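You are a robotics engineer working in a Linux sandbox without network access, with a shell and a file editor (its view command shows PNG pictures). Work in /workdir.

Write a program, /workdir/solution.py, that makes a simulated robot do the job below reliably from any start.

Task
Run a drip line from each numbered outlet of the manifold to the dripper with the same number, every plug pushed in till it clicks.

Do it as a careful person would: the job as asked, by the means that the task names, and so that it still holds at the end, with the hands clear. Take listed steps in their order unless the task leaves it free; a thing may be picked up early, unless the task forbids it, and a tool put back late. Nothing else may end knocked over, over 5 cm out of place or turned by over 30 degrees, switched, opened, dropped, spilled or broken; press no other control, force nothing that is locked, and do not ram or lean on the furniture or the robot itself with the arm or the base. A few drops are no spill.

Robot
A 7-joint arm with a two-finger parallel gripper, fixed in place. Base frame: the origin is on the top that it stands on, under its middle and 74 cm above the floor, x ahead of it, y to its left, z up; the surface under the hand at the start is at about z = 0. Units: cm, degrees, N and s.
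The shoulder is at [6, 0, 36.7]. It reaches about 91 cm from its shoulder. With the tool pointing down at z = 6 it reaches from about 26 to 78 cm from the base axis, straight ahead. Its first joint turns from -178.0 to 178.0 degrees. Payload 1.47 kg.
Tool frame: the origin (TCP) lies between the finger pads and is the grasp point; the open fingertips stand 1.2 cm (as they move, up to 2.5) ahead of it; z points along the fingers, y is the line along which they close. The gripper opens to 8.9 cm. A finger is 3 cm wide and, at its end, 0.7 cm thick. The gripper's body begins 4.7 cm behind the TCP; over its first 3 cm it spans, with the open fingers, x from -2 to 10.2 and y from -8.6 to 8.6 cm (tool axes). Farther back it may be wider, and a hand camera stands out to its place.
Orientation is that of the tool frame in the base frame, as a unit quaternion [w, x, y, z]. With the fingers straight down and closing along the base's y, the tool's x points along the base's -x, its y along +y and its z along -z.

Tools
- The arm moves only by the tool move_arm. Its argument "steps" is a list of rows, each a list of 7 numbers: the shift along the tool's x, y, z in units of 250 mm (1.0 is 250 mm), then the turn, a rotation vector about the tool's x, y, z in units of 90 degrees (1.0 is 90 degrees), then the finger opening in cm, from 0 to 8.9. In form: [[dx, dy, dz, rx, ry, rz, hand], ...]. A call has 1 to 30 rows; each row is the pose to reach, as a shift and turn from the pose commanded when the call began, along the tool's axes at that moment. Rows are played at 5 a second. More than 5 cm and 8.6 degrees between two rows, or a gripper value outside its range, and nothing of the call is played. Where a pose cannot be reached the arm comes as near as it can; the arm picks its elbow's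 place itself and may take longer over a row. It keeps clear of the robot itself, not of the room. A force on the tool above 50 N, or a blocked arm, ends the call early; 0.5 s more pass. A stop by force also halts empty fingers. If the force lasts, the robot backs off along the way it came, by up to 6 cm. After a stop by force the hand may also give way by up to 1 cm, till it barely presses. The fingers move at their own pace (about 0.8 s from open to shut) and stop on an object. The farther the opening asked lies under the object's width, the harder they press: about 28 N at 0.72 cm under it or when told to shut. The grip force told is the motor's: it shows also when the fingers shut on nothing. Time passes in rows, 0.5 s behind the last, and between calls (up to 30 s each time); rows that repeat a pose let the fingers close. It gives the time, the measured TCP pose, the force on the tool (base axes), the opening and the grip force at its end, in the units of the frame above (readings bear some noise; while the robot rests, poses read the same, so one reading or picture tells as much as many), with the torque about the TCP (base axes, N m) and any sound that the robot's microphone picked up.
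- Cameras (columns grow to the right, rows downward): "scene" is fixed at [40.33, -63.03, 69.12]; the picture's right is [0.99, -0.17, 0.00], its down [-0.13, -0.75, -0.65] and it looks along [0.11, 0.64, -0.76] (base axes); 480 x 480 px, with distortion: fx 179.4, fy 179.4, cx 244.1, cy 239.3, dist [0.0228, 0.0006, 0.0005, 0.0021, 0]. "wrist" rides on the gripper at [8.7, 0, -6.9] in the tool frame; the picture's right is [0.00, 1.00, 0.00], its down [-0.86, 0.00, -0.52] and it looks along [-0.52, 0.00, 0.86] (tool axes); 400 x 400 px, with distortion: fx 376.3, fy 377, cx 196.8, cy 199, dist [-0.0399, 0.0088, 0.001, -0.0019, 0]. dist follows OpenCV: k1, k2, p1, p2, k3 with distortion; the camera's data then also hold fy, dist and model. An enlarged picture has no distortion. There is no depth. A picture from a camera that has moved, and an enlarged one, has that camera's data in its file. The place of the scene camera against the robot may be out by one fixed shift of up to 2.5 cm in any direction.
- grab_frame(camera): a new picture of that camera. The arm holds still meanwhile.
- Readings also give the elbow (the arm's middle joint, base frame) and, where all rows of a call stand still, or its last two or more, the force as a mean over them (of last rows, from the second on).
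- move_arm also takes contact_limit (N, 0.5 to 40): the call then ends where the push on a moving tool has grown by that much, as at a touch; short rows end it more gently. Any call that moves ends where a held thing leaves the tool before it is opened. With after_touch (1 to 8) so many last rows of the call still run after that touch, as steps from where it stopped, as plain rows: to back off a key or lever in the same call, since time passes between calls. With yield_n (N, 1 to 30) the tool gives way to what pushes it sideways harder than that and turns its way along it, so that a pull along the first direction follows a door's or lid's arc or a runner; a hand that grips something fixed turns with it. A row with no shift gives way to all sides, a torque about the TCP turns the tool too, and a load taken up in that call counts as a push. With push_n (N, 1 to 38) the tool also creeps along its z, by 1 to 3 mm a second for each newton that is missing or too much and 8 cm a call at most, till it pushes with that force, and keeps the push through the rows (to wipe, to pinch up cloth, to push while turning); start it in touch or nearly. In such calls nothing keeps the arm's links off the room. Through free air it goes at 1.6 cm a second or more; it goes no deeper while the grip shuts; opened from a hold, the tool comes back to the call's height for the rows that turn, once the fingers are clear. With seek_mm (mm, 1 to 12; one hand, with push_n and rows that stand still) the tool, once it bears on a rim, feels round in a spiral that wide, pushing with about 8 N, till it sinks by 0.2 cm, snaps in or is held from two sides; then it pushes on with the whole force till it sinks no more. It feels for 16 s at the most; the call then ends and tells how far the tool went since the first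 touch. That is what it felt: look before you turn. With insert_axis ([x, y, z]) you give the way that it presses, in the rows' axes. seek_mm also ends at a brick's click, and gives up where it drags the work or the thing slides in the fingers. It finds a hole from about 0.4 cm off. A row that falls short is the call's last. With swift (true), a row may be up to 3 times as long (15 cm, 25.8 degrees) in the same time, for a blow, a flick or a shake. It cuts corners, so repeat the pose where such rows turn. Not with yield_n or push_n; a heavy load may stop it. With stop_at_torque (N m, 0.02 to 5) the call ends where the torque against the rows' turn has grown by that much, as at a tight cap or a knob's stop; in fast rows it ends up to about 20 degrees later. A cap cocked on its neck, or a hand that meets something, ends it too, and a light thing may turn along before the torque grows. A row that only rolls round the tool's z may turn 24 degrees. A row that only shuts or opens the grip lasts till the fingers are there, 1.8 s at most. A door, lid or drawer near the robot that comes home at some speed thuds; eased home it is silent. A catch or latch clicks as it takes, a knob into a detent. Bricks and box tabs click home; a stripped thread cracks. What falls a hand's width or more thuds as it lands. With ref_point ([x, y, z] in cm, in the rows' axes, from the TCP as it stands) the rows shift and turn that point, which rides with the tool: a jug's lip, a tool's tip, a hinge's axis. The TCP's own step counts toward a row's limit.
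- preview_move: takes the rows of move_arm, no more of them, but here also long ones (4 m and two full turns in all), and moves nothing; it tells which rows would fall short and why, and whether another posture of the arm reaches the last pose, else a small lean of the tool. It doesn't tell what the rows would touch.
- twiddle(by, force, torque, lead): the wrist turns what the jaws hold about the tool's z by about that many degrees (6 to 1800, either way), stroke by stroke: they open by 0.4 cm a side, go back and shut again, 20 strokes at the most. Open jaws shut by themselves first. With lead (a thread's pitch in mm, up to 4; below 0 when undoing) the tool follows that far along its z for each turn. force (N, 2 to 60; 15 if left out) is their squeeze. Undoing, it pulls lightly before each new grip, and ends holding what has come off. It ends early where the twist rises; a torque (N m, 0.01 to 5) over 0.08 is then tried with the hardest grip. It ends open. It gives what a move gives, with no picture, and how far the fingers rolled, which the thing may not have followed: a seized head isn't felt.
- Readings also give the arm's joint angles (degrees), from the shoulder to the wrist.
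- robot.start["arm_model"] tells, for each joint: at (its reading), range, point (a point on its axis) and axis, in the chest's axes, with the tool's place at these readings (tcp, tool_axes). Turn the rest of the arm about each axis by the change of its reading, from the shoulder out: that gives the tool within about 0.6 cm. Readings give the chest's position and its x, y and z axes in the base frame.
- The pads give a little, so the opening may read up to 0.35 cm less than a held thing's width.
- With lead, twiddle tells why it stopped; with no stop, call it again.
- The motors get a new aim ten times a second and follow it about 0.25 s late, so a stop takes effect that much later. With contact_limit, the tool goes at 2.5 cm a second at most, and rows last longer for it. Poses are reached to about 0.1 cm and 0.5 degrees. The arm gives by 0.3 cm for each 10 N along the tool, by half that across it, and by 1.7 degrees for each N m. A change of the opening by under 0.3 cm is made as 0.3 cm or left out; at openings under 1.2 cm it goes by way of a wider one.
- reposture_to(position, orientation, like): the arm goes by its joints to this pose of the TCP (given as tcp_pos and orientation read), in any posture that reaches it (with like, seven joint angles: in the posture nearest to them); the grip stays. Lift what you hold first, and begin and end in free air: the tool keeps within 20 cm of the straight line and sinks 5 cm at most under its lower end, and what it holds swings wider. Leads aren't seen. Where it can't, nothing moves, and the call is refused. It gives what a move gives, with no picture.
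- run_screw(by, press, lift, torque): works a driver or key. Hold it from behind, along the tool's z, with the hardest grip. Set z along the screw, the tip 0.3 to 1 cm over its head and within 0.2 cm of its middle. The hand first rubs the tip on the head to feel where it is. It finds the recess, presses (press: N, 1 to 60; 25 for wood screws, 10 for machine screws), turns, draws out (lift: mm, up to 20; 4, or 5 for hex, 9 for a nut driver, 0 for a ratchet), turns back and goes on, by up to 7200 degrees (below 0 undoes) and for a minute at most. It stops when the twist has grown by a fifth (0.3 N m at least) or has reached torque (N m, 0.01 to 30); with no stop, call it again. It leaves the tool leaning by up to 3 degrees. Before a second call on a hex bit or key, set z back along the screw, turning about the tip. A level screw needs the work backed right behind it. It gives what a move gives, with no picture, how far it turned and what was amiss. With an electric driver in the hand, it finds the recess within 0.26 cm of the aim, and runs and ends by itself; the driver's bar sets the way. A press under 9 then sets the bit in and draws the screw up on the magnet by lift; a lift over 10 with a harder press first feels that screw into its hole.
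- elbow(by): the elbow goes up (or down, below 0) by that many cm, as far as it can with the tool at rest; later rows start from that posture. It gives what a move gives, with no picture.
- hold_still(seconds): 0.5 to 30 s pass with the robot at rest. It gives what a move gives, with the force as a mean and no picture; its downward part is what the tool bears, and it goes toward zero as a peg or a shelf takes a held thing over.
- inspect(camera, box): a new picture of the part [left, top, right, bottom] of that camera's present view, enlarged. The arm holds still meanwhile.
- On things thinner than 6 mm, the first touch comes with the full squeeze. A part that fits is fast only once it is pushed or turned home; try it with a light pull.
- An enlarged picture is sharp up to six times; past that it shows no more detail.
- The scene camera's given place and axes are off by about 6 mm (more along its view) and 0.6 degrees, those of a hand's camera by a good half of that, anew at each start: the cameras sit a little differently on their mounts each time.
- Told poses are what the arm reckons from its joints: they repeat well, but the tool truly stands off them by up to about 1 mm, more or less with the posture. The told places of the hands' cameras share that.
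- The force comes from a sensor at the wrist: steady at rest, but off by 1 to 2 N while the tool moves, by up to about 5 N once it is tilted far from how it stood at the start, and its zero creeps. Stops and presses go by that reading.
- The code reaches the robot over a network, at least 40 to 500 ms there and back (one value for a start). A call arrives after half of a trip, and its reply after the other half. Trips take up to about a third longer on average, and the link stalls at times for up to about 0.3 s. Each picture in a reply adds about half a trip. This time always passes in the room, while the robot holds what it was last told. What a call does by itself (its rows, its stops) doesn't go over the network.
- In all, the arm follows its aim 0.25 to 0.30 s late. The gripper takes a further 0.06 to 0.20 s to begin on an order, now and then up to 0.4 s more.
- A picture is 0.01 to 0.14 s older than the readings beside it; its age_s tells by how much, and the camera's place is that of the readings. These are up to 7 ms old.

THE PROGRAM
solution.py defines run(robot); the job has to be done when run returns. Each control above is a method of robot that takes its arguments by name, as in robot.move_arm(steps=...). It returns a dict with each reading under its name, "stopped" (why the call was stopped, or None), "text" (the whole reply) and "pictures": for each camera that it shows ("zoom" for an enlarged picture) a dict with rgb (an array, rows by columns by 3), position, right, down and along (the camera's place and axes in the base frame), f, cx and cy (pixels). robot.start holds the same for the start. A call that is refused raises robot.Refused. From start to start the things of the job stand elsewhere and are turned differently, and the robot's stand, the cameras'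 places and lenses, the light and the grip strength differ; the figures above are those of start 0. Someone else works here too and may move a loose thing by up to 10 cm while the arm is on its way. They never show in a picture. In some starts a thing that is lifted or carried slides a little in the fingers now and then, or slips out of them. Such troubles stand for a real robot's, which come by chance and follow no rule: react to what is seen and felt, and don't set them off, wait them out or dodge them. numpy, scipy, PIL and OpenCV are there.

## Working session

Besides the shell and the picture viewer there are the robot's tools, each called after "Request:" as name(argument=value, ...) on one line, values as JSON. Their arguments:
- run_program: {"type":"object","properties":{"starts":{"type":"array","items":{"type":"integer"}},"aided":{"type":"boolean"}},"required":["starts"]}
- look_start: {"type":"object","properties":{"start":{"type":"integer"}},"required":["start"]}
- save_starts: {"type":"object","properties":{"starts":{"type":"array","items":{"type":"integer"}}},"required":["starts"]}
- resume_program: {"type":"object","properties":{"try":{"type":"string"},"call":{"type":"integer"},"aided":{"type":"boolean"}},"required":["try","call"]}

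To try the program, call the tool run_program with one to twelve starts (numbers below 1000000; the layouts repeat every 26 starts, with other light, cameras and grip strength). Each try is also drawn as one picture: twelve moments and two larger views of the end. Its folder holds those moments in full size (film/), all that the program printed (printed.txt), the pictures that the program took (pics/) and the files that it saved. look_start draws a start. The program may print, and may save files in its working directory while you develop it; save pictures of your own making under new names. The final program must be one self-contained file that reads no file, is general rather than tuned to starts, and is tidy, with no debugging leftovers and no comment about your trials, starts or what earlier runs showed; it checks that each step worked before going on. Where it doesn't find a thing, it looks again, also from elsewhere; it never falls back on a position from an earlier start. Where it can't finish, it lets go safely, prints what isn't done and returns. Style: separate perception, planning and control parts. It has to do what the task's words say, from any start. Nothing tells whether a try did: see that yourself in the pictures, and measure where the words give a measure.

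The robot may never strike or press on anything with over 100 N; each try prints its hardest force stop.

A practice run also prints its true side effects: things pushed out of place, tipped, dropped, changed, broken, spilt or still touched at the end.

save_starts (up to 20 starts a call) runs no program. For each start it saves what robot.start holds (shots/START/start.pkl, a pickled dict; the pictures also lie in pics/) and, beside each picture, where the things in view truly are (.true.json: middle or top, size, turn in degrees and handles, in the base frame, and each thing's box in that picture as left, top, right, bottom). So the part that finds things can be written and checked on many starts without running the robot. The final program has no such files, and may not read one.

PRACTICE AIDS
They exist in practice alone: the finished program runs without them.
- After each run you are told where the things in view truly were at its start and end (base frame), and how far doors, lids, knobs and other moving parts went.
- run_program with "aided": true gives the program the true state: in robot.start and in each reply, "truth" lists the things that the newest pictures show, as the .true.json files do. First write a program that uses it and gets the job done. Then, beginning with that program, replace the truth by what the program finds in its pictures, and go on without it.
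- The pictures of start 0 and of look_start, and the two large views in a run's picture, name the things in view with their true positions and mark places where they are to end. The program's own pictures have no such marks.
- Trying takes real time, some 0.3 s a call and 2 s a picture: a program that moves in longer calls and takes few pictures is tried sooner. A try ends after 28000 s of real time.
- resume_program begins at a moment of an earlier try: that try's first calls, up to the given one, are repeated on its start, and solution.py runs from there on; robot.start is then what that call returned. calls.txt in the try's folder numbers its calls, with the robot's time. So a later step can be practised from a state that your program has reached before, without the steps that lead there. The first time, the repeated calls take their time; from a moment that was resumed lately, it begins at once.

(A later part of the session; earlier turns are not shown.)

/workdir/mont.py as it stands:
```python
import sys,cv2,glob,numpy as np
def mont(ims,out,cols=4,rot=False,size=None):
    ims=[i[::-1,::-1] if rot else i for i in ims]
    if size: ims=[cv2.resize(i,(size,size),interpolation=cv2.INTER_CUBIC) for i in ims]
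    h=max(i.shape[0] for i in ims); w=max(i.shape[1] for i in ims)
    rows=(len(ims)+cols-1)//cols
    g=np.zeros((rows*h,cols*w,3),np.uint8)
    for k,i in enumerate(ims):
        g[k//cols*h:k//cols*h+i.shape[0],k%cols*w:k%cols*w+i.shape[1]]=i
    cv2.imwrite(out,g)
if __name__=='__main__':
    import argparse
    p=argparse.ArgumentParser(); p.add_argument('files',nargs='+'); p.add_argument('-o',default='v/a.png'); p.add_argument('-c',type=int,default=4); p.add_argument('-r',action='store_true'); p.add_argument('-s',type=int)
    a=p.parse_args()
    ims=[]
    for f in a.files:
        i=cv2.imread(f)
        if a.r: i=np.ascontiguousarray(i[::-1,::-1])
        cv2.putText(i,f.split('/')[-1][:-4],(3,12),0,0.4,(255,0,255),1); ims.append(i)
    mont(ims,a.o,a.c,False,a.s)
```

```bash
cd /workdir; cat runs/013_start3/out.txt | cut -c1-150 | grep -v "^down"; python3 -c "
import pickle,glob,cv2,numpy as np
from mont import mont
ims=[]
for s in (3,0):
    L=pickle.load(open(glob.glob(f'runs/013_start{s}/log.pkl')[0],'rb'))
    ims+=[np.ascontiguousarray(l['pic']['rgb'][::-1,::-1,::-1]) for l in L if l['tag']=='top'][2:]
mont(ims,'v/a.png',5,size=360)
"
```

```text
shut 21.2 [42.38, -55.4, 2.78] [0.004, 0.995, 0.095, -0.002] [-0.5, 0.0, -0.1] [-0.02, -0.07, 0.01] 1.25 28.0 ['mean force: [-0.44, -0.06, -0.2]'] []
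push 35.0 [33.69, -49.89, 6.57] [0.004, 1.0, 0.01, -0.003] [18.8, -3.7, -5.2] [-0.11, -0.5, 0.12] 1.2 27.9 ['mean force: [18.63, -3.67, -5.08]'] []
relax 36.2 [33.68, -49.96, 6.59] [-0.001, 1.0, 0.001, -0.001] [0.2, 2.6, 0.9] [0.06, 0.04, -0.07] 1.2 27.9 [] []
[{'name': 'drip line plug', 'centre': [33.2, -50.0, 4.5], 'size': [1.2, 1.4, 4.6], 'yaw': 90.0, 'tilt': 90, 'foot_top_z': [3.8, 5.2]}, {'name': 'drip 
shut 54.1 [34.2, -47.06, 2.81] [0.002, 0.998, 0.068, 0.0] [0.7, -0.3, 2.6] [-0.03, 0.0, 0.02] 1.25 27.4 ['mean force: [0.59, 1.26, 4.04]'] []
push 69.1 [33.68, -24.53, 6.64] [0.003, 1.0, 0.006, 0.005] [23.7, -1.6, -8.9] [-0.04, -0.73, -0.04] 1.2 28.0 ['mean force: [23.4, -1.56, -8.96]', 'hea
relax 70.3 [33.7, -24.6, 6.62] [0.0, 1.0, -0.003, 0.0] [-1.3, 0.2, 3.2] [0.06, 0.03, -0.05] 1.2 27.9 [] []
shut 87.3 [37.6, -42.99, 2.64] [-0.003, 1.0, -0.006, 0.0] [-0.5, -0.1, 0.0] [0.01, -0.08, 0.0] 1.2 27.7 ['mean force: [-0.43, -0.09, 0.0]'] []
push 99.8 [33.26, -39.93, 6.41] [0.002, 1.0, 0.008, -0.006] [16.8, -5.9, -12.0] [-0.07, -0.64, 0.09] 1.2 27.9 ['mean force: [17.86, -5.89, -11.8]', 'h
relax 101.0 [33.23, -39.95, 6.43] [0.0, 1.0, 0.003, -0.001] [0.5, -2.1, -5.4] [-0.03, -0.18, 0.05] 1.2 28.0 [] []
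[{'name': 'drip line plug', 'centre': [32.7, -40.0, 4.5], 'size': [1.2, 1.4, 4.6], 'yaw': 90.0, 'tilt': 90, 'foot_top_z': [3.8, 5.2]}, {'name': 'drip 
shut 120.6 [34.01, -35.17, 2.67] [0.002, 1.0, -0.005, 0.003] [0.2, 0.1, -0.3] [-0.02, 0.04, 0.01] 1.25 27.3 ['mean force: [0.11, 0.19, -0.14]'] []
push 133.6 [33.24, -15.36, 6.48] [-0.002, 1.0, 0.004, 0.001] [23.9, 2.6, -18.4] [-0.02, -0.75, -0.07] 1.25 27.7 ['mean force: [24.05, 2.79, -18.48]', 
relax 134.8 [33.24, -15.37, 6.48] [-0.003, 1.0, 0.003, 0.001] [-0.2, 1.8, -3.9] [0.02, -0.07, -0.06] 1.25 27.6 [] []
shut 150.8 [39.12, -18.95, 3.09] [-0.003, 0.968, -0.251, -0.005] [-5.3, 2.0, 12.6] [0.27, 0.24, 0.02] 1.36 27.4 ['mean force: [-4.54, 2.5, 11.29]'] []
push 164.7 [33.49, 0.07, 6.96] [0.0, 1.0, 0.003, 0.0] [19.6, -4.0, -3.6] [-0.02, -0.49, 0.08] 1.25 27.6 ['mean force: [19.39, -3.71, -3.59]'] []
relax 165.9 [33.55, 0.06, 6.83] [-0.005, 1.0, 0.003, -0.011] [-6.7, 2.2, 34.7] [0.08, 0.86, 0.03] 1.25 27.6 [] []
[{'name': 'drip line plug', 'centre': [39.7, -21.4, 2.6], 'size': [1.2, 1.4, 4.6], 'yaw': 143.0, 'tilt': 92, 'foot_top_z': [1.8, 3.5]}, {'name': 'drip
shut 183.3 [40.38, -21.17, 2.99] [0.006, 0.894, 0.448, 0.003] [2.7, -1.9, 6.6] [0.0, -0.23, -0.04] 1.25 28.4 ['mean force: [1.98, -1.57, 6.82]'] []
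push 195.5 [33.56, -29.15, 6.67] [0.0, 1.0, 0.005, 0.006] [26.2, -2.1, -10.3] [-0.02, -0.74, 0.08] 1.25 27.9 ['mean force: [26.11, -2.06, -10.47]'] []
relax 196.7 [33.57, -29.19, 6.64] [-0.002, 1.0, -0.001, 0.0] [-0.9, 2.0, 3.2] [0.1, 0.15, -0.02] 1.25 28.2 [] []
shut 213.7 [37.0, -5.47, 2.73] [0.002, 0.995, 0.098, -0.002] [-0.5, -0.3, -0.3] [0.05, -0.08, -0.01] 1.25 28.2 ['mean force: [-0.41, -0.27, -0.3]'] []
push 226.9 [33.6, 8.02, 6.75] [0.001, 1.0, -0.002, 0.01] [28.5, -8.3, -17.3] [-0.12, -0.85, 0.09] 1.2 27.6 ['mean force: [28.16, -8.39, -16.53]'] []
relax 228.0 [33.64, 8.01, 6.7] [0.0, 1.0, -0.001, -0.004] [-2.4, -3.0, 12.9] [-0.01, 0.4, -0.01] 1.2 27.5 [] []
[{'name': 'drip line plug', 'centre': [33.1, -19.7, 0.7], 'size': [1.2, 1.4, 4.6], 'yaw': 138.0, 'tilt': 90, 'foot_top_z': [-0.2, 1.5]}, {'name': 'dri
shut 245.3 [33.79, -19.54, 11.22] [-0.001, 0.914, 0.405, -0.018] [-0.3, 0.3, -0.2] [-0.05, -0.04, 0.0] 0.0 22.8 ['mean force: [-0.65, 0.39, 0.57]', 's
push 257.0 [33.09, -20.04, 6.52] [0.003, 1.0, 0.002, -0.01] [21.6, -0.1, -4.8] [-0.09, 0.18, -0.02] 0.0 22.6 ['mean force: [20.71, -0.45, -5.84]', 'st
relax 258.2 [33.14, -19.97, 6.54] [0.003, 1.0, -0.002, 0.001] [-0.2, 0.1, 0.0] [-0.02, -0.03, 0.0] 0.0 22.5 ['stops so far: 4, the hardest at 68 N'] [
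shut 275.3 [41.75, 4.32, 2.66] [0.001, 0.999, 0.041, 0.001] [-0.3, -0.2, 0.2] [0.03, -0.03, 0.0] 1.2 28.0 ['mean force: [-0.21, -0.19, 0.14]', 'stops 
push 287.0 [33.73, 15.97, 6.53] [-0.003, 1.0, -0.01, 0.003] [25.1, 3.5, -22.8] [0.11, -1.06, -0.07] 1.2 27.9 ['mean force: [25.14, 3.61, -22.82]', 'st
relax 288.1 [33.74, 16.02, 6.51] [0.0, 1.0, -0.003, -0.001] [-0.8, 2.2, -0.9] [0.1, 0.01, -0.06] 1.2 28.3 ['stops so far: 4, the hardest at 68 N'] ['s
[{'name': 'drip line plug', 'centre': [40.9, 1.4, 0.7], 'size': [1.2, 1.4, 4.6], 'yaw': 137.0, 'tilt': 90, 'foot_top_z': [-0.1, 1.5]}, {'name': 'drip 
shut 305.7 [40.98, 2.7, 3.65] [-0.004, 0.915, 0.404, -0.003] [-11.6, 8.0, 31.5] [0.06, 0.29, -0.05] 0.43 27.7 ['mean force: [-9.39, 7.18, 25.17]', 'st
push 320.0 [33.07, -10.7, 6.58] [-0.001, 1.0, 0.002, -0.011] [20.7, 3.7, -3.6] [0.01, 0.12, -0.1] 0.0 22.7 ['mean force: [20.93, 3.92, -3.79]', 'stops
relax 321.2 [33.1, -10.71, 6.61] [-0.001, 1.0, 0.002, -0.001] [3.8, 1.1, -0.7] [0.02, 0.02, -0.02] 0.0 22.5 ['stops so far: 6, the hardest at 68 N'] [
```

View /workdir/v/a.png

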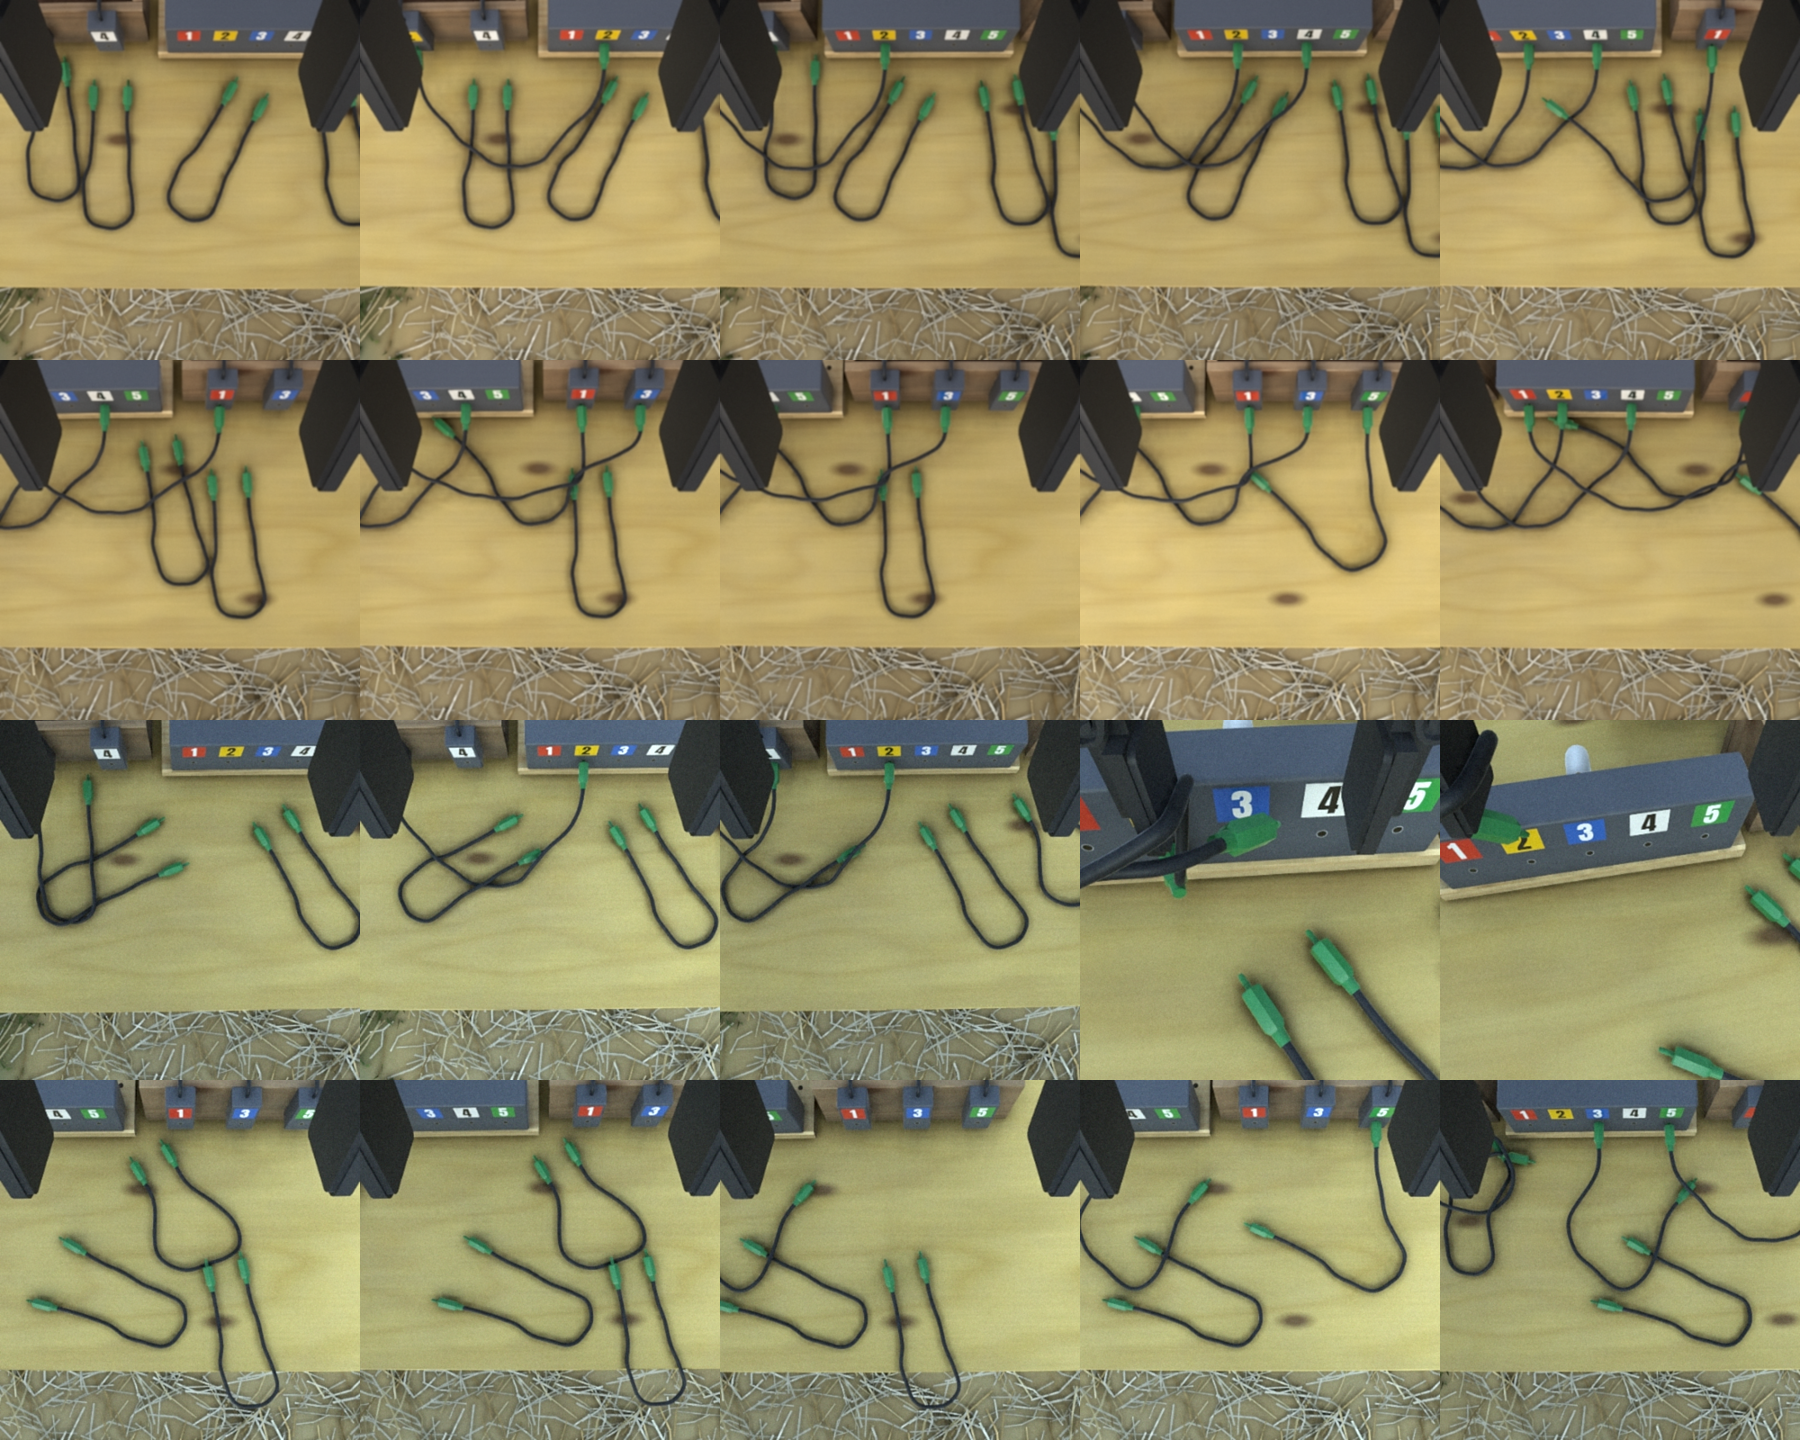

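```bash
cd /workdir; for s in 3 0; do grep -n "^push" runs/013_start$s/out.txt | sed 's/\[[^]]*mean force: //' | awk '{ $6="";$7="";$8="";$9=""; print}' | cut -c1-220; done; grep -h "stopped in" runs/013_start*/out.txt | head -3 | cut -c100-600; python3 -c "
import pickle,glob,cv2,numpy as np
from mont import mont
ims=[]
L=pickle.load(open(glob.glob(f'runs/013_start3/log.pkl')[0],'rb'))
for tag in ('hover','pre','seat'):
    ims+=[np.ascontiguousarray(l['pic']['rgb'][::-1,::-1,::-1]) for l in L if l['tag']==tag][:7]
mont(ims,'v/a.png',7,size=260)
"
```

```text
3:push 35.0 [33.69, -49.89, 6.57]     [18.8, -3.7, -5.2] [-0.11, -0.5, 0.12] 1.2 27.9 [18.63, -3.67, -5.08]'] []
8:push 69.1 [33.68, -24.53, 6.64]     [23.7, -1.6, -8.9] [-0.04, -0.73, -0.04] 1.2 28.0 [23.4, -1.56, -8.96]', 'heard: snap'] ['heard']
12:push 99.8 [33.26, -39.93, 6.41]     [16.8, -5.9, -12.0] [-0.07, -0.64, 0.09] 1.2 27.9 [17.86, -5.89, -11.8]', 'heard: snap'] ['heard']
17:push 133.6 [33.24, -15.36, 6.48]     [23.9, 2.6, -18.4] [-0.02, -0.75, -0.07] 1.25 27.7 [24.05, 2.79, -18.48]', 'heard: snap'] ['heard']
21:push 164.7 [33.49, 0.07, 6.96]     [19.6, -4.0, -3.6] [-0.02, -0.49, 0.08] 1.25 27.6 [19.39, -3.71, -3.59]'] []
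26:push 195.5 [33.56, -29.15, 6.67]     [26.2, -2.1, -10.3] [-0.02, -0.74, 0.08] 1.25 27.9 [26.11, -2.06, -10.47]'] []
30:push 226.9 [33.6, 8.02, 6.75]     [28.5, -8.3, -17.3] [-0.12, -0.85, 0.09] 1.2 27.6 [28.16, -8.39, -16.53]'] []
35:push 257.0 [33.09, -20.04, 6.52]     [21.6, -0.1, -4.8] [-0.09, 0.18, -0.02] 0.0 22.6 [20.71, -0.45, -5.84]', 'stops so far: 4, the hardest at 68 N'] ['stops so far']
39:push 287.0 [33.73, 15.97, 6.53]     [25.1, 3.5, -22.8] [0.11, -1.06, -0.07] 1.2 27.9 [25.14, 3.61, -22.82]', 'stops so far: 4, the hardest at 68 N'] ['stops so far']
44:push 320.0 [33.07, -10.7, 6.58]     [20.7, 3.7, -3.6] [0.01, 0.12, -0.1] 0.0 22.7 [20.93, 3.92, -3.79]', 'stops so far: 6, the hardest at 68 N'] ['stops so far']
3:push 29.0 [33.57, -44.86, 6.52]     [18.9, -4.9, -8.6] [-0.07, -0.39, 0.08] 1.24 28.3 [18.69, -4.78, -8.63]'] []
8:push 55.9 [33.61, -19.48, 6.56]     [23.4, -1.4, -18.0] [-0.02, -0.76, -0.02] 1.24 27.9 [23.38, -1.38, -17.86]'] []
12:push 85.7 [33.32, -34.92, 6.49]     [20.9, -4.5, -10.6] [-0.08, -0.64, -0.03] 1.2 28.2 [20.75, -4.47, -10.61]', 'heard: snap'] ['heard']
17:push 117.8 [33.72, -14.89, 7.2]     [16.1, -13.0, -4.4] [0.01, -0.25, -0.16] 0.53 28.0 [16.48, -13.51, -5.45]', 'stops so far: 4, the hardest at 62 N'] ['stops so far']
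21:push 145.3 [33.59, -13.1, 8.57]     [26.9, -23.0, -10.5] [-0.01, -0.54, -0.22] 0.48 27.9 [26.77, -23.05, -10.35]', 'stops so far: 14, the hardest at 75 N'] ['stops so far']
26:push 176.3 [33.58, -24.21, 6.73]     [27.1, 2.3, -4.3] [0.04, -0.16, 0.1] 0.85 25.8 [26.98, 2.22, -4.27]', 'stops so far: 20, the hardest at 75 N'] ['stops so far']
30:push 205.1 [33.04, 13.08, 6.57]     [19.7, -3.1, -5.9] [0.02, 0.25, 0.06] 0.0 20.9 [19.79, -3.16, -6.11]', 'stops so far: 21, the hardest at 75 N'] ['stops so far']
35:push 232.2 [33.2, -14.95, 6.51]     [25.2, 3.0, -13.1] [0.16, -0.66, -0.04] 1.2 28.1 [25.17, 3.09, -13.07]', 'heard: snap', 'stops so far: 21, the hardest at 75 N'] ['heard', 'stops so far']
39:push 259.4 [33.09, 21.11, 6.56]     [19.9, 2.1, -13.9] [0.12, -0.56, 0.05] 1.2 28.0 [19.67, 1.95, -14.0]', 'heard: snap', 'stops so far: 21, the hardest at 75 N'] ['heard', 'stops so far']
44:push 290.5 [33.5, -5.74, 6.61]     [30.6, 7.0, -23.9] [0.22, -0.96, -0.15] 1.24 27.9 [30.76, 7.15, -23.97]', 'stops so far: 21, the hardest at 75 N'] ['stops so far']
2] 1.61 4.4 ['mean force: [-5.17, -17.77, 25.92]', 'stops so far: 10, the hardest at 70 N', 'stopped in row 1: the force on the tool passed its limit at 55 N (the readings are from after the stop); the commanded pose is now the measured one'] ['stops so far', 'stopped in row 1']
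71 0.0 ['stops so far: 20, the hardest at 75 N', 'stopped in row 6: the force on the tool passed its limit at 50 N (the readings are from after the stop); the commanded pose is now the measured one'] ['stops so far', 'stopped in row 6']
.65 0.1 ['stops so far: 21, the hardest at 75 N', 'stopped in row 6: the force on the tool passed its limit at 52 N (the readings are from after the stop); the commanded pose is now the measured one'] ['stops so far', 'stopped in row 6']
```

View /workdir/v/a.png

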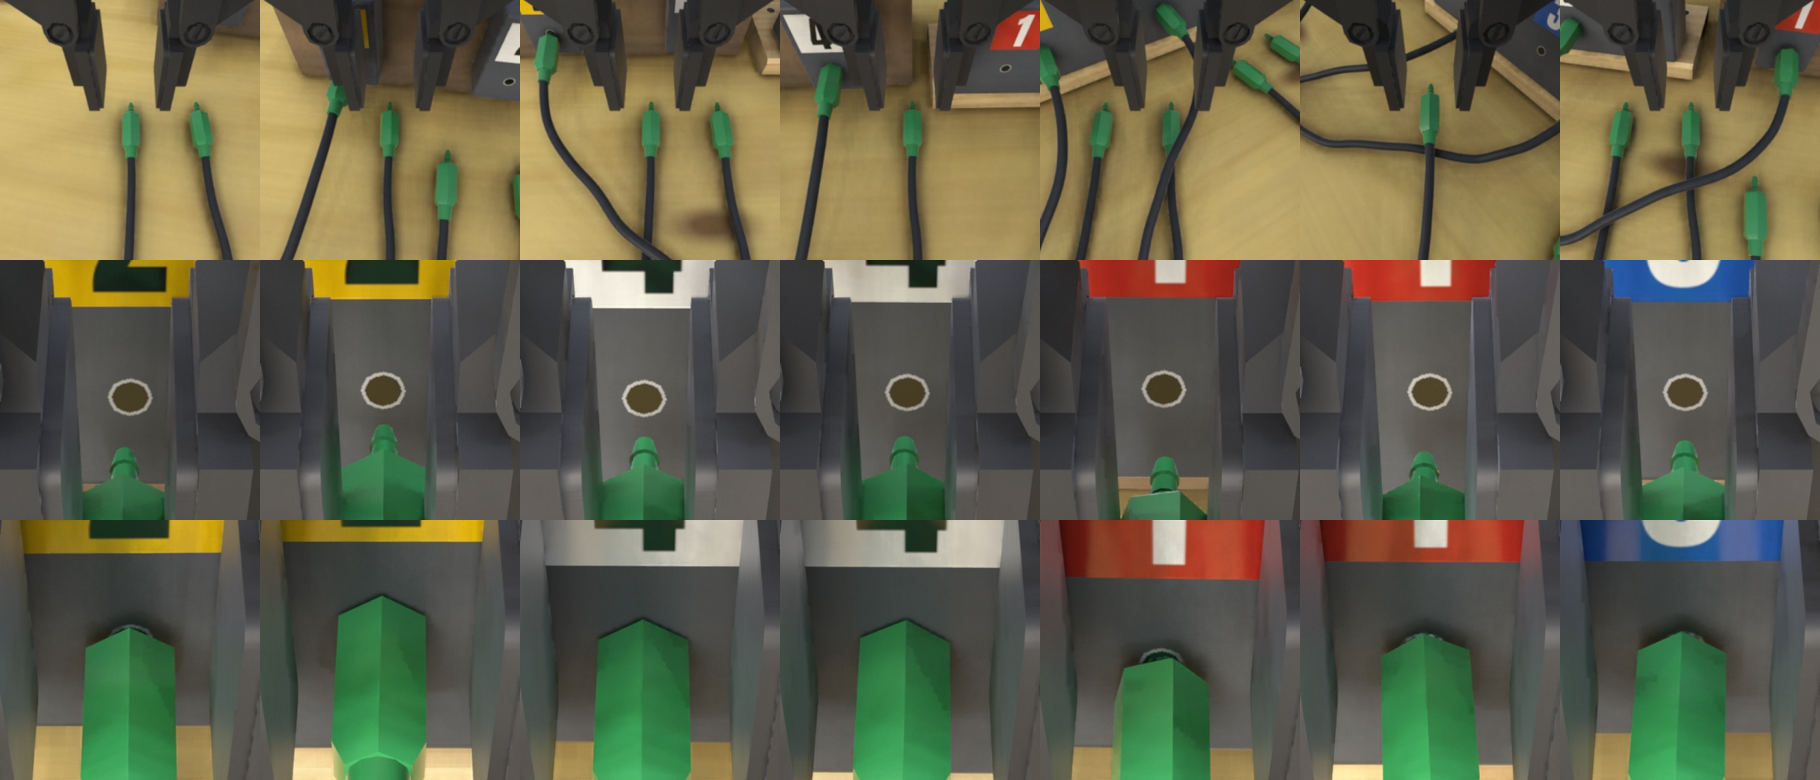

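```bash
cd /workdir && ls -la && ls runs && cat lib0.py cam0.py mont.py t_lab.py
```

```text
total 52
drwxr-xr-x  7 agent agent 4096 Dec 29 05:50 .
drwxr-xr-x 22 root  root  4096 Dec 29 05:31 ..
-rw-r--r--  1 agent agent 1096 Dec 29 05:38 cam0.py
-rw-r--r--  1 agent agent 2401 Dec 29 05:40 lib0.py
-rw-r--r--  1 agent agent 1002 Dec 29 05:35 mont.py
drwxr-xr-x  2 agent agent 4096 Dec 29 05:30 pics
drwxr-xr-x 36 agent agent 4096 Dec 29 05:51 runs
drwxr-xr-x 28 agent agent 4096 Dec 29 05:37 shots
-rw-r--r--  1 agent agent 5213 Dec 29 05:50 solution.py
drwxr-xr-x  3 agent agent 4096 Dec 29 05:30 start0
-rw-r--r--  1 agent agent 2078 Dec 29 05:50 t_lab.py
drwxr-xr-x  2 agent agent 4096 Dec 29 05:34 v
002_start1
003_start0
004_start0
006_start0
007_start0
008_start0
009_start0
010_start0
011_start0
011_start1
011_start10
011_start11
011_start2
011_start3
011_start4
011_start5
011_start6
011_start7
011_start8
011_start9
012_start12
012_start13
012_start14
012_start15
012_start16
012_start17
012_start18
012_start19
012_start20
012_start22
012_start23
012_start25
013_start0
013_start3
import numpy as np, pickle
from scipy.spatial.transform import Rotation as Rot

def quat_R(q):
    return Rot.from_quat([q[1], q[2], q[3], q[0]]).as_matrix()
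def R_quat(R):
    x, y, z, w = Rot.from_matrix(R).as_quat()
    return [float(w), float(x), float(y), float(z)]
def tool_R(yaw, pitch=0.0):
    """tool x heads along yaw; pitch>0 leans the fingers toward -x of the tool"""
    base = np.diag([1.0, -1.0, -1.0])
    return Rot.from_euler('z', yaw, degrees=True).as_matrix() @ Rot.from_euler('y', pitch, degrees=True).as_matrix() @ base

class Arm:
    def __init__(s, robot):
        s.r = robot; s.last = robot.start
        s.p = np.array(s.last['tcp_pos'], float); s.R = quat_R(s.last['orientation']); s.g = 8.9
    def sync(s):
        s.p = np.array(s.last['tcp_pos'], float); s.R = quat_R(s.last['orientation'])
    def go(s, p, R=None, g=None, step=4.0, turn=8.0, hold=0, **kw):
        R = s.R if R is None else R; g = s.g if g is None else g
        p = np.array(p, float)
        while True:
            d = s.R.T @ (p - s.p); rv = Rot.from_matrix(s.R.T @ R).as_rotvec()
            n = max(1, int(np.ceil(max(np.linalg.norm(d) / step, np.degrees(np.linalg.norm(rv)) / turn))))
            m = min(n, 30 - hold)
            rows = [list(d * k / n / 25) + list(np.degrees(rv) * k / n / 90) + [g] for k in range(1, m + 1)]
            if m == n: rows += [rows[-1]] * hold
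            s.last = s.r.move_arm(steps=[[float(v) for v in r] for r in rows], **kw)
            s.g = g
            if s.last['stopped']:
                s.sync(); return s.last
            s.p = s.p + s.R @ d * m / n; s.R = s.R @ Rot.from_rotvec(rv * m / n).as_matrix()
            if m == n: return s.last
    def repost(s, p, R, like=None):
        kw = {} if like is None else dict(like=like)
        s.last = s.r.reposture_to(position=[float(v) for v in p], orientation=R_quat(R), **kw); s.sync(); return s.last
STD=('time_s','tcp_pos','orientation','contact_force','moment','finger_gap','finger_force','joint angles','elbow','chest position','chest axes',"joints allow a turn about the tool's z of")
def short(r,tag=''):
    print(tag,*[r.get(k) for k in ('time_s','tcp_pos','orientation','contact_force','moment','finger_gap','finger_force')], [l for l in r['text'].split('\n') if l.split(':')[0] not in STD], [k for k in r if k not in STD and k not in ('text','stopped','pictures','truth','mean force')])
import numpy as np, cv2
class Cam:
    def __init__(s,p):
        s.rgb=p['rgb']; s.o=np.array(p['position'],float)
        M=np.array([p['right'],p['down'],p['along']],float).T
        u,_,vt=np.linalg.svd(M); s.R=u@vt
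        s.K=np.array([[p['f'],0,p['cx']],[0,p.get('fy',p['f']),p['cy']],[0,0,1.]])
        s.D=np.array(p.get('dist',np.zeros(5)),float)
    def proj(s,X):
        X=np.asarray(X,float); c=(X.reshape(-1,3)-s.o)@s.R
        uv,_=cv2.projectPoints(c,np.zeros(3),np.zeros(3),s.K,s.D); return uv.reshape(X.shape[:-1]+(2,))
    def ray(s,uv):
        uv=np.asarray(uv,float); n=cv2.undistortPoints(uv.reshape(-1,1,2),s.K,s.D).reshape(-1,2)
        d=np.c_[n,np.ones(len(n))]@s.R.T; d/=np.linalg.norm(d,axis=1)[:,None]; return d.reshape(uv.shape[:-1]+(3,))
    def plane(s,uv,z):
        d=s.ray(uv); return s.o+d*((z-s.o[2])/d[...,2])[...,None]
def tri(cams,uvs):
    A=np.zeros((3,3));b=np.zeros(3)
    for c,uv in zip(cams,uvs):
        d=c.ray(uv);P=np.eye(3)-np.outer(d,d);A+=P;b+=P@c.o
    X=np.linalg.solve(A,b); return X,[np.round(c.proj(X)-uv,1) for c,uv in zip(cams,uvs)]
import sys,cv2,glob,numpy as np
def mont(ims,out,cols=4,rot=False,size=None):
    ims=[i[::-1,::-1] if rot else i for i in ims]
    if size: ims=[cv2.resize(i,(size,size),interpolation=cv2.INTER_CUBIC) for i in ims]
    h=max(i.shape[0] for i in ims); w=max(i.shape[1] for i in ims)
    rows=(len(ims)+cols-1)//cols
    g=np.zeros((rows*h,cols*w,3),np.uint8)
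    for k,i in enumerate(ims):
        g[k//cols*h:k//cols*h+i.shape[0],k%cols*w:k%cols*w+i.shape[1]]=i
    cv2.imwrite(out,g)
if __name__=='__main__':
    import argparse
    p=argparse.ArgumentParser(); p.add_argument('files',nargs='+'); p.add_argument('-o',default='v/a.png'); p.add_argument('-c',type=int,default=4); p.add_argument('-r',action='store_true'); p.add_argument('-s',type=int)
    a=p.parse_args()
    ims=[]
    for f in a.files:
        i=cv2.imread(f)
        if a.r: i=np.ascontiguousarray(i[::-1,::-1])
        cv2.putText(i,f.split('/')[-1][:-4],(3,12),0,0.4,(255,0,255),1); ims.append(i)
    mont(ims,a.o,a.c,False,a.s)
import pickle,glob,cv2,numpy as np
from cam0 import *
from mont import mont
np.set_printoptions(precision=2,suppress=True,linewidth=200)
def labels(c):
    rgb=cv2.GaussianBlur(c.rgb,(0,0),0.6).astype(np.float32)
    hsv=cv2.cvtColor(rgb/255,cv2.COLOR_RGB2HSV); h,s,v=hsv[...,0],hsv[...,1],hsv[...,2]
    cls={'red':((h<18)|(h>340))&(s>0.55)&(v>0.3),'yellow':(h>35)&(h<70)&(s>0.6)&(v>0.4),'blue':(h>200)&(h<250)&(s>0.5)&(v>0.3),'green':(h>85)&(h<160)&(s>0.33)&(v>0.25),'white':(s<0.25)&(v>0.55)}
    out=[]
    for k,m in cls.items():
        cs,_=cv2.findContours(cv2.morphologyEx(m.astype(np.uint8),cv2.MORPH_CLOSE,np.ones((3,3))),cv2.RETR_EXTERNAL,cv2.CHAIN_APPROX_NONE)
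        for q in cs:
            hull=cv2.convexHull(q); A=cv2.contourArea(hull)
            if A<150 or A>4000: continue
            M=cv2.moments(hull); uv=np.array([M['m10'],M['m01']])/M['m00']
            X=c.plane(uv,7.3); d=c.ray(hull[:,0].astype(float)); P=c.o+d*((X[0]-c.o[0])/d[:,0])[:,None]
            w,hh=np.ptp(P[:,1]),np.ptp(P[:,2]); fill=cv2.contourArea(P[:,1:].astype(np.float32))/(w*hh)
            if 2.1<w<3.1 and 2.0<hh<3.1 and fill>0.85: out.append((k,X,w,hh,fill,uv))
    return out
if __name__=='__main__':
  for f in sorted(glob.glob('runs/01[12]_start*/log.pkl'),key=lambda f:int(f.split('start')[1].split('/')[0])):
    L=pickle.load(open(f,'rb')); G=[]
    for l in L:
        if l['tag']!='front': continue
        c=Cam(l['pic'])
        for k,X,w,h,fl,uv in labels(c):
            for g in G:
                if g[0]==k and np.linalg.norm(g[1][0]-X)<2.5: break
            else: g=[k,[],[],[],[]]; G.append(g)
            g[1].append(X); g[2].append(c); g[3].append(uv); g[4].append((w,h))
    G.sort(key=lambda g:g[1][0][1])
    Z=[tri(g[2],g[3])[0][2] for g in G if len(g[2])>1]
    X=np.array([np.mean(g[1],0) for g in G])
    print(f.split('/')[1][4:],''.join(g[0][0] for g in G),'x %.1f slope %.1f'%(X[:,0].mean(),np.degrees(np.polyfit(X[:,1],X[:,0],1)[0])),'y0 %.1f'%X[0,1],np.round(np.diff(X[:,1]),1),'z %.2f'%np.median(Z),np.median(np.vstack([g[4] for g in G]),0))
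```

```bash
cd /workdir && cat solution.py
```

```text
import numpy as np, pickle
from scipy.spatial.transform import Rotation as Rot

def quat_R(q):
    return Rot.from_quat([q[1], q[2], q[3], q[0]]).as_matrix()
def R_quat(R):
    x, y, z, w = Rot.from_matrix(R).as_quat()
    return [float(w), float(x), float(y), float(z)]
def tool_R(yaw, pitch=0.0):
    """tool x heads along yaw; pitch>0 leans the fingers toward -x of the tool"""
    base = np.diag([1.0, -1.0, -1.0])
    return Rot.from_euler('z', yaw, degrees=True).as_matrix() @ Rot.from_euler('y', pitch, degrees=True).as_matrix() @ base

class Arm:
    def __init__(s, robot):
        s.r = robot; s.last = robot.start
        s.p = np.array(s.last['tcp_pos'], float); s.R = quat_R(s.last['orientation']); s.g = 8.9
    def sync(s):
        s.p = np.array(s.last['tcp_pos'], float); s.R = quat_R(s.last['orientation'])
    def go(s, p, R=None, g=None, step=4.0, turn=8.0, hold=0, **kw):
        R = s.R if R is None else R; g = s.g if g is None else g
        p = np.array(p, float)
        while True:
            d = s.R.T @ (p - s.p); rv = Rot.from_matrix(s.R.T @ R).as_rotvec()
            n = max(1, int(np.ceil(max(np.linalg.norm(d) / step, np.degrees(np.linalg.norm(rv)) / turn))))
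            m = min(n, 30 - hold)
            rows = [list(d * k / n / 25) + list(np.degrees(rv) * k / n / 90) + [g] for k in range(1, m + 1)]
            if m == n: rows += [rows[-1]] * hold
            s.last = s.r.move_arm(steps=[[float(v) for v in r] for r in rows], **kw)
            s.g = g
            if s.last['stopped']:
                s.sync(); return s.last
            s.p = s.p + s.R @ d * m / n; s.R = s.R @ Rot.from_rotvec(rv * m / n).as_matrix()
            if m == n: return s.last
    def repost(s, p, R, like=None):
        kw = {} if like is None else dict(like=like)
        s.last = s.r.reposture_to(position=[float(v) for v in p], orientation=R_quat(R), **kw); s.sync(); return s.last
STD=('time_s','tcp_pos','orientation','contact_force','moment','finger_gap','finger_force','joint angles','elbow','chest position','chest axes',"joints allow a turn about the tool's z of")
def short(r,tag=''):
    print(tag,*[r.get(k) for k in ('time_s','tcp_pos','orientation','contact_force','moment','finger_gap','finger_force')], [l for l in r['text'].split('\n') if l.split(':')[0] not in STD], [k for k in r if k not in STD and k not in ('text','stopped','pictures','truth','mean force')])

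import sys
def run(robot):
    sys.stdout=open('out.txt','w',buffering=1)
    a = Arm(robot)
    log=[]
    def pic(tag,box=None,cam='wrist'):
        r=robot.grab_frame(camera=cam) if box is None else robot.inspect(camera=cam,box=box)
        log.append(dict(tag=tag,pic=list(r['pictures'].values())[0],truth=r.get('truth'),state={k:v for k,v in a.last.items() if k not in('pictures','truth','text')}))
        return r.get('truth')
    def plugs(T): return [t for t in T if t['name']=='drip line plug']
    P=np.array([t['centre'] for t in plugs(robot.start['truth'])])
    y0={-55.5:-50,-45.3:-50,-43.4:-45,-6.7:-5}[P[:,1].min()]
    out={n:y0+20.8+4.6*(n-1) for n in range(1,6)}; dr={2:y0,4:y0+10,1:y0+50,3:y0+58,5:y0+66}
    XF=31.67
    def fix(p,R):
        for k in range(2):
            e=np.array(p)-a.last['tcp_pos']; Re=R@quat_R(a.last['orientation']).T
            a.go(a.p+e,Re@a.R,hold=1)
            if np.linalg.norm(np.array(p)-a.last['tcp_pos'])<0.06: break
    def top(y):
        a.go([a.p[0]+3,a.p[1],14]); a.go([48,y,38],tool_R(0,-28),g=8.9); return pic('top')
    def grasp(t):
        yaw=(t['yaw']-90+90)%180-90; u=np.array([np.cos(np.radians(yaw)),np.sin(np.radians(yaw)),0])
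        c=np.array(t['centre'])*[1,1,0]+0.5*u
        a.go(c+[0,0,12],tool_R(yaw),g=2.6); a.go(c+[0,0,8]); fix(c+[0,0,8],tool_R(yaw)); pic('hover'); pic('hoverz',[120,140,280,300])
        short(a.go(a.p-[0,0,5.3],step=1,hold=1),'down'); short(a.go(a.p,g=0),'shut'); pic('grip',[127,230,267,370])
        a.go(a.p+[0,0,6],step=2)
    def insert(y):
        a.go([40,y,9],tool_R(0),step=2); p=[XF+2.8+1.2,y,6.55]; a.go(p,step=2); fix(p,tool_R(0)); pic('pre',[147,300,247,400]); pic('hand',[127,230,267,370])
        a.go(a.p-[1.2,0,0],step=0.5)
        p0=a.p.copy(); R0=a.R.copy()
        short(a.go(p0-[2.3,0,0],Rot.from_euler('y',2.0,degrees=True).as_matrix()@R0,step=0.25,hold=2),'push')
        x=a.last['tcp_pos'][0]
        short(a.go([x,p0[1],p0[2]],R0,hold=1),'relax')
        a.go(a.p,g=2.4); pic('seat',[147,260,247,360])
        a.go(a.p+[0.5,0,5],step=2)
    a.repost([48,y0+33,38], tool_R(0,-28), like=[0, -10, 0, 125, 0, 40, 0])
    T=pic('top')
    lines=sorted([t['centre'] for t in robot.start['truth'] if t['name']=='drip line'],key=lambda c:c[1])
    order=[2,4,1,3,5]
    def idx(T):
        L=[]
        for t in T:
            if t['name']=='drip line': L.append([])
            else: L[-1].append(t)
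        return L
    try:
      for k,n in enumerate(order):
        T=top(lines[k][1]*0.8); L=idx(T)[k]
        side=0 if dr[n]<out[n] else -1
        grasp(L[side]); insert(dr[n])
        T=top((dr[n]+out[n])/2*0.8); L=idx(T)[k]; print(L)
        grasp([t for t in L if t['centre'][2]<3][0]); insert(out[n])
      top(y0+33)
    finally:
      pickle.dump(log, open('log.pkl','wb'))
```

View /workdir/start0/pics/000_scene.png

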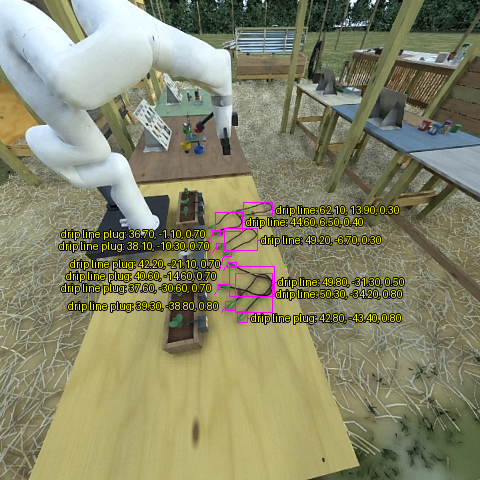

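```bash
cd /workdir && cat > t_v.py <<'E'
import pickle,sys,cv2,numpy as np
from mont import mont
ims=[]
for s in [0,1,2,3]:
    L=pickle.load(open(f'runs/011_start{s}/log.pkl','rb'))
    ims+=[np.ascontiguousarray(l['pic']['rgb'][::-1,::-1,::-1]) for l in L if l['tag']=='top']
mont(ims,'v/a.png',cols=3)
E
python3 t_v.py
```

```text
(no output)
```

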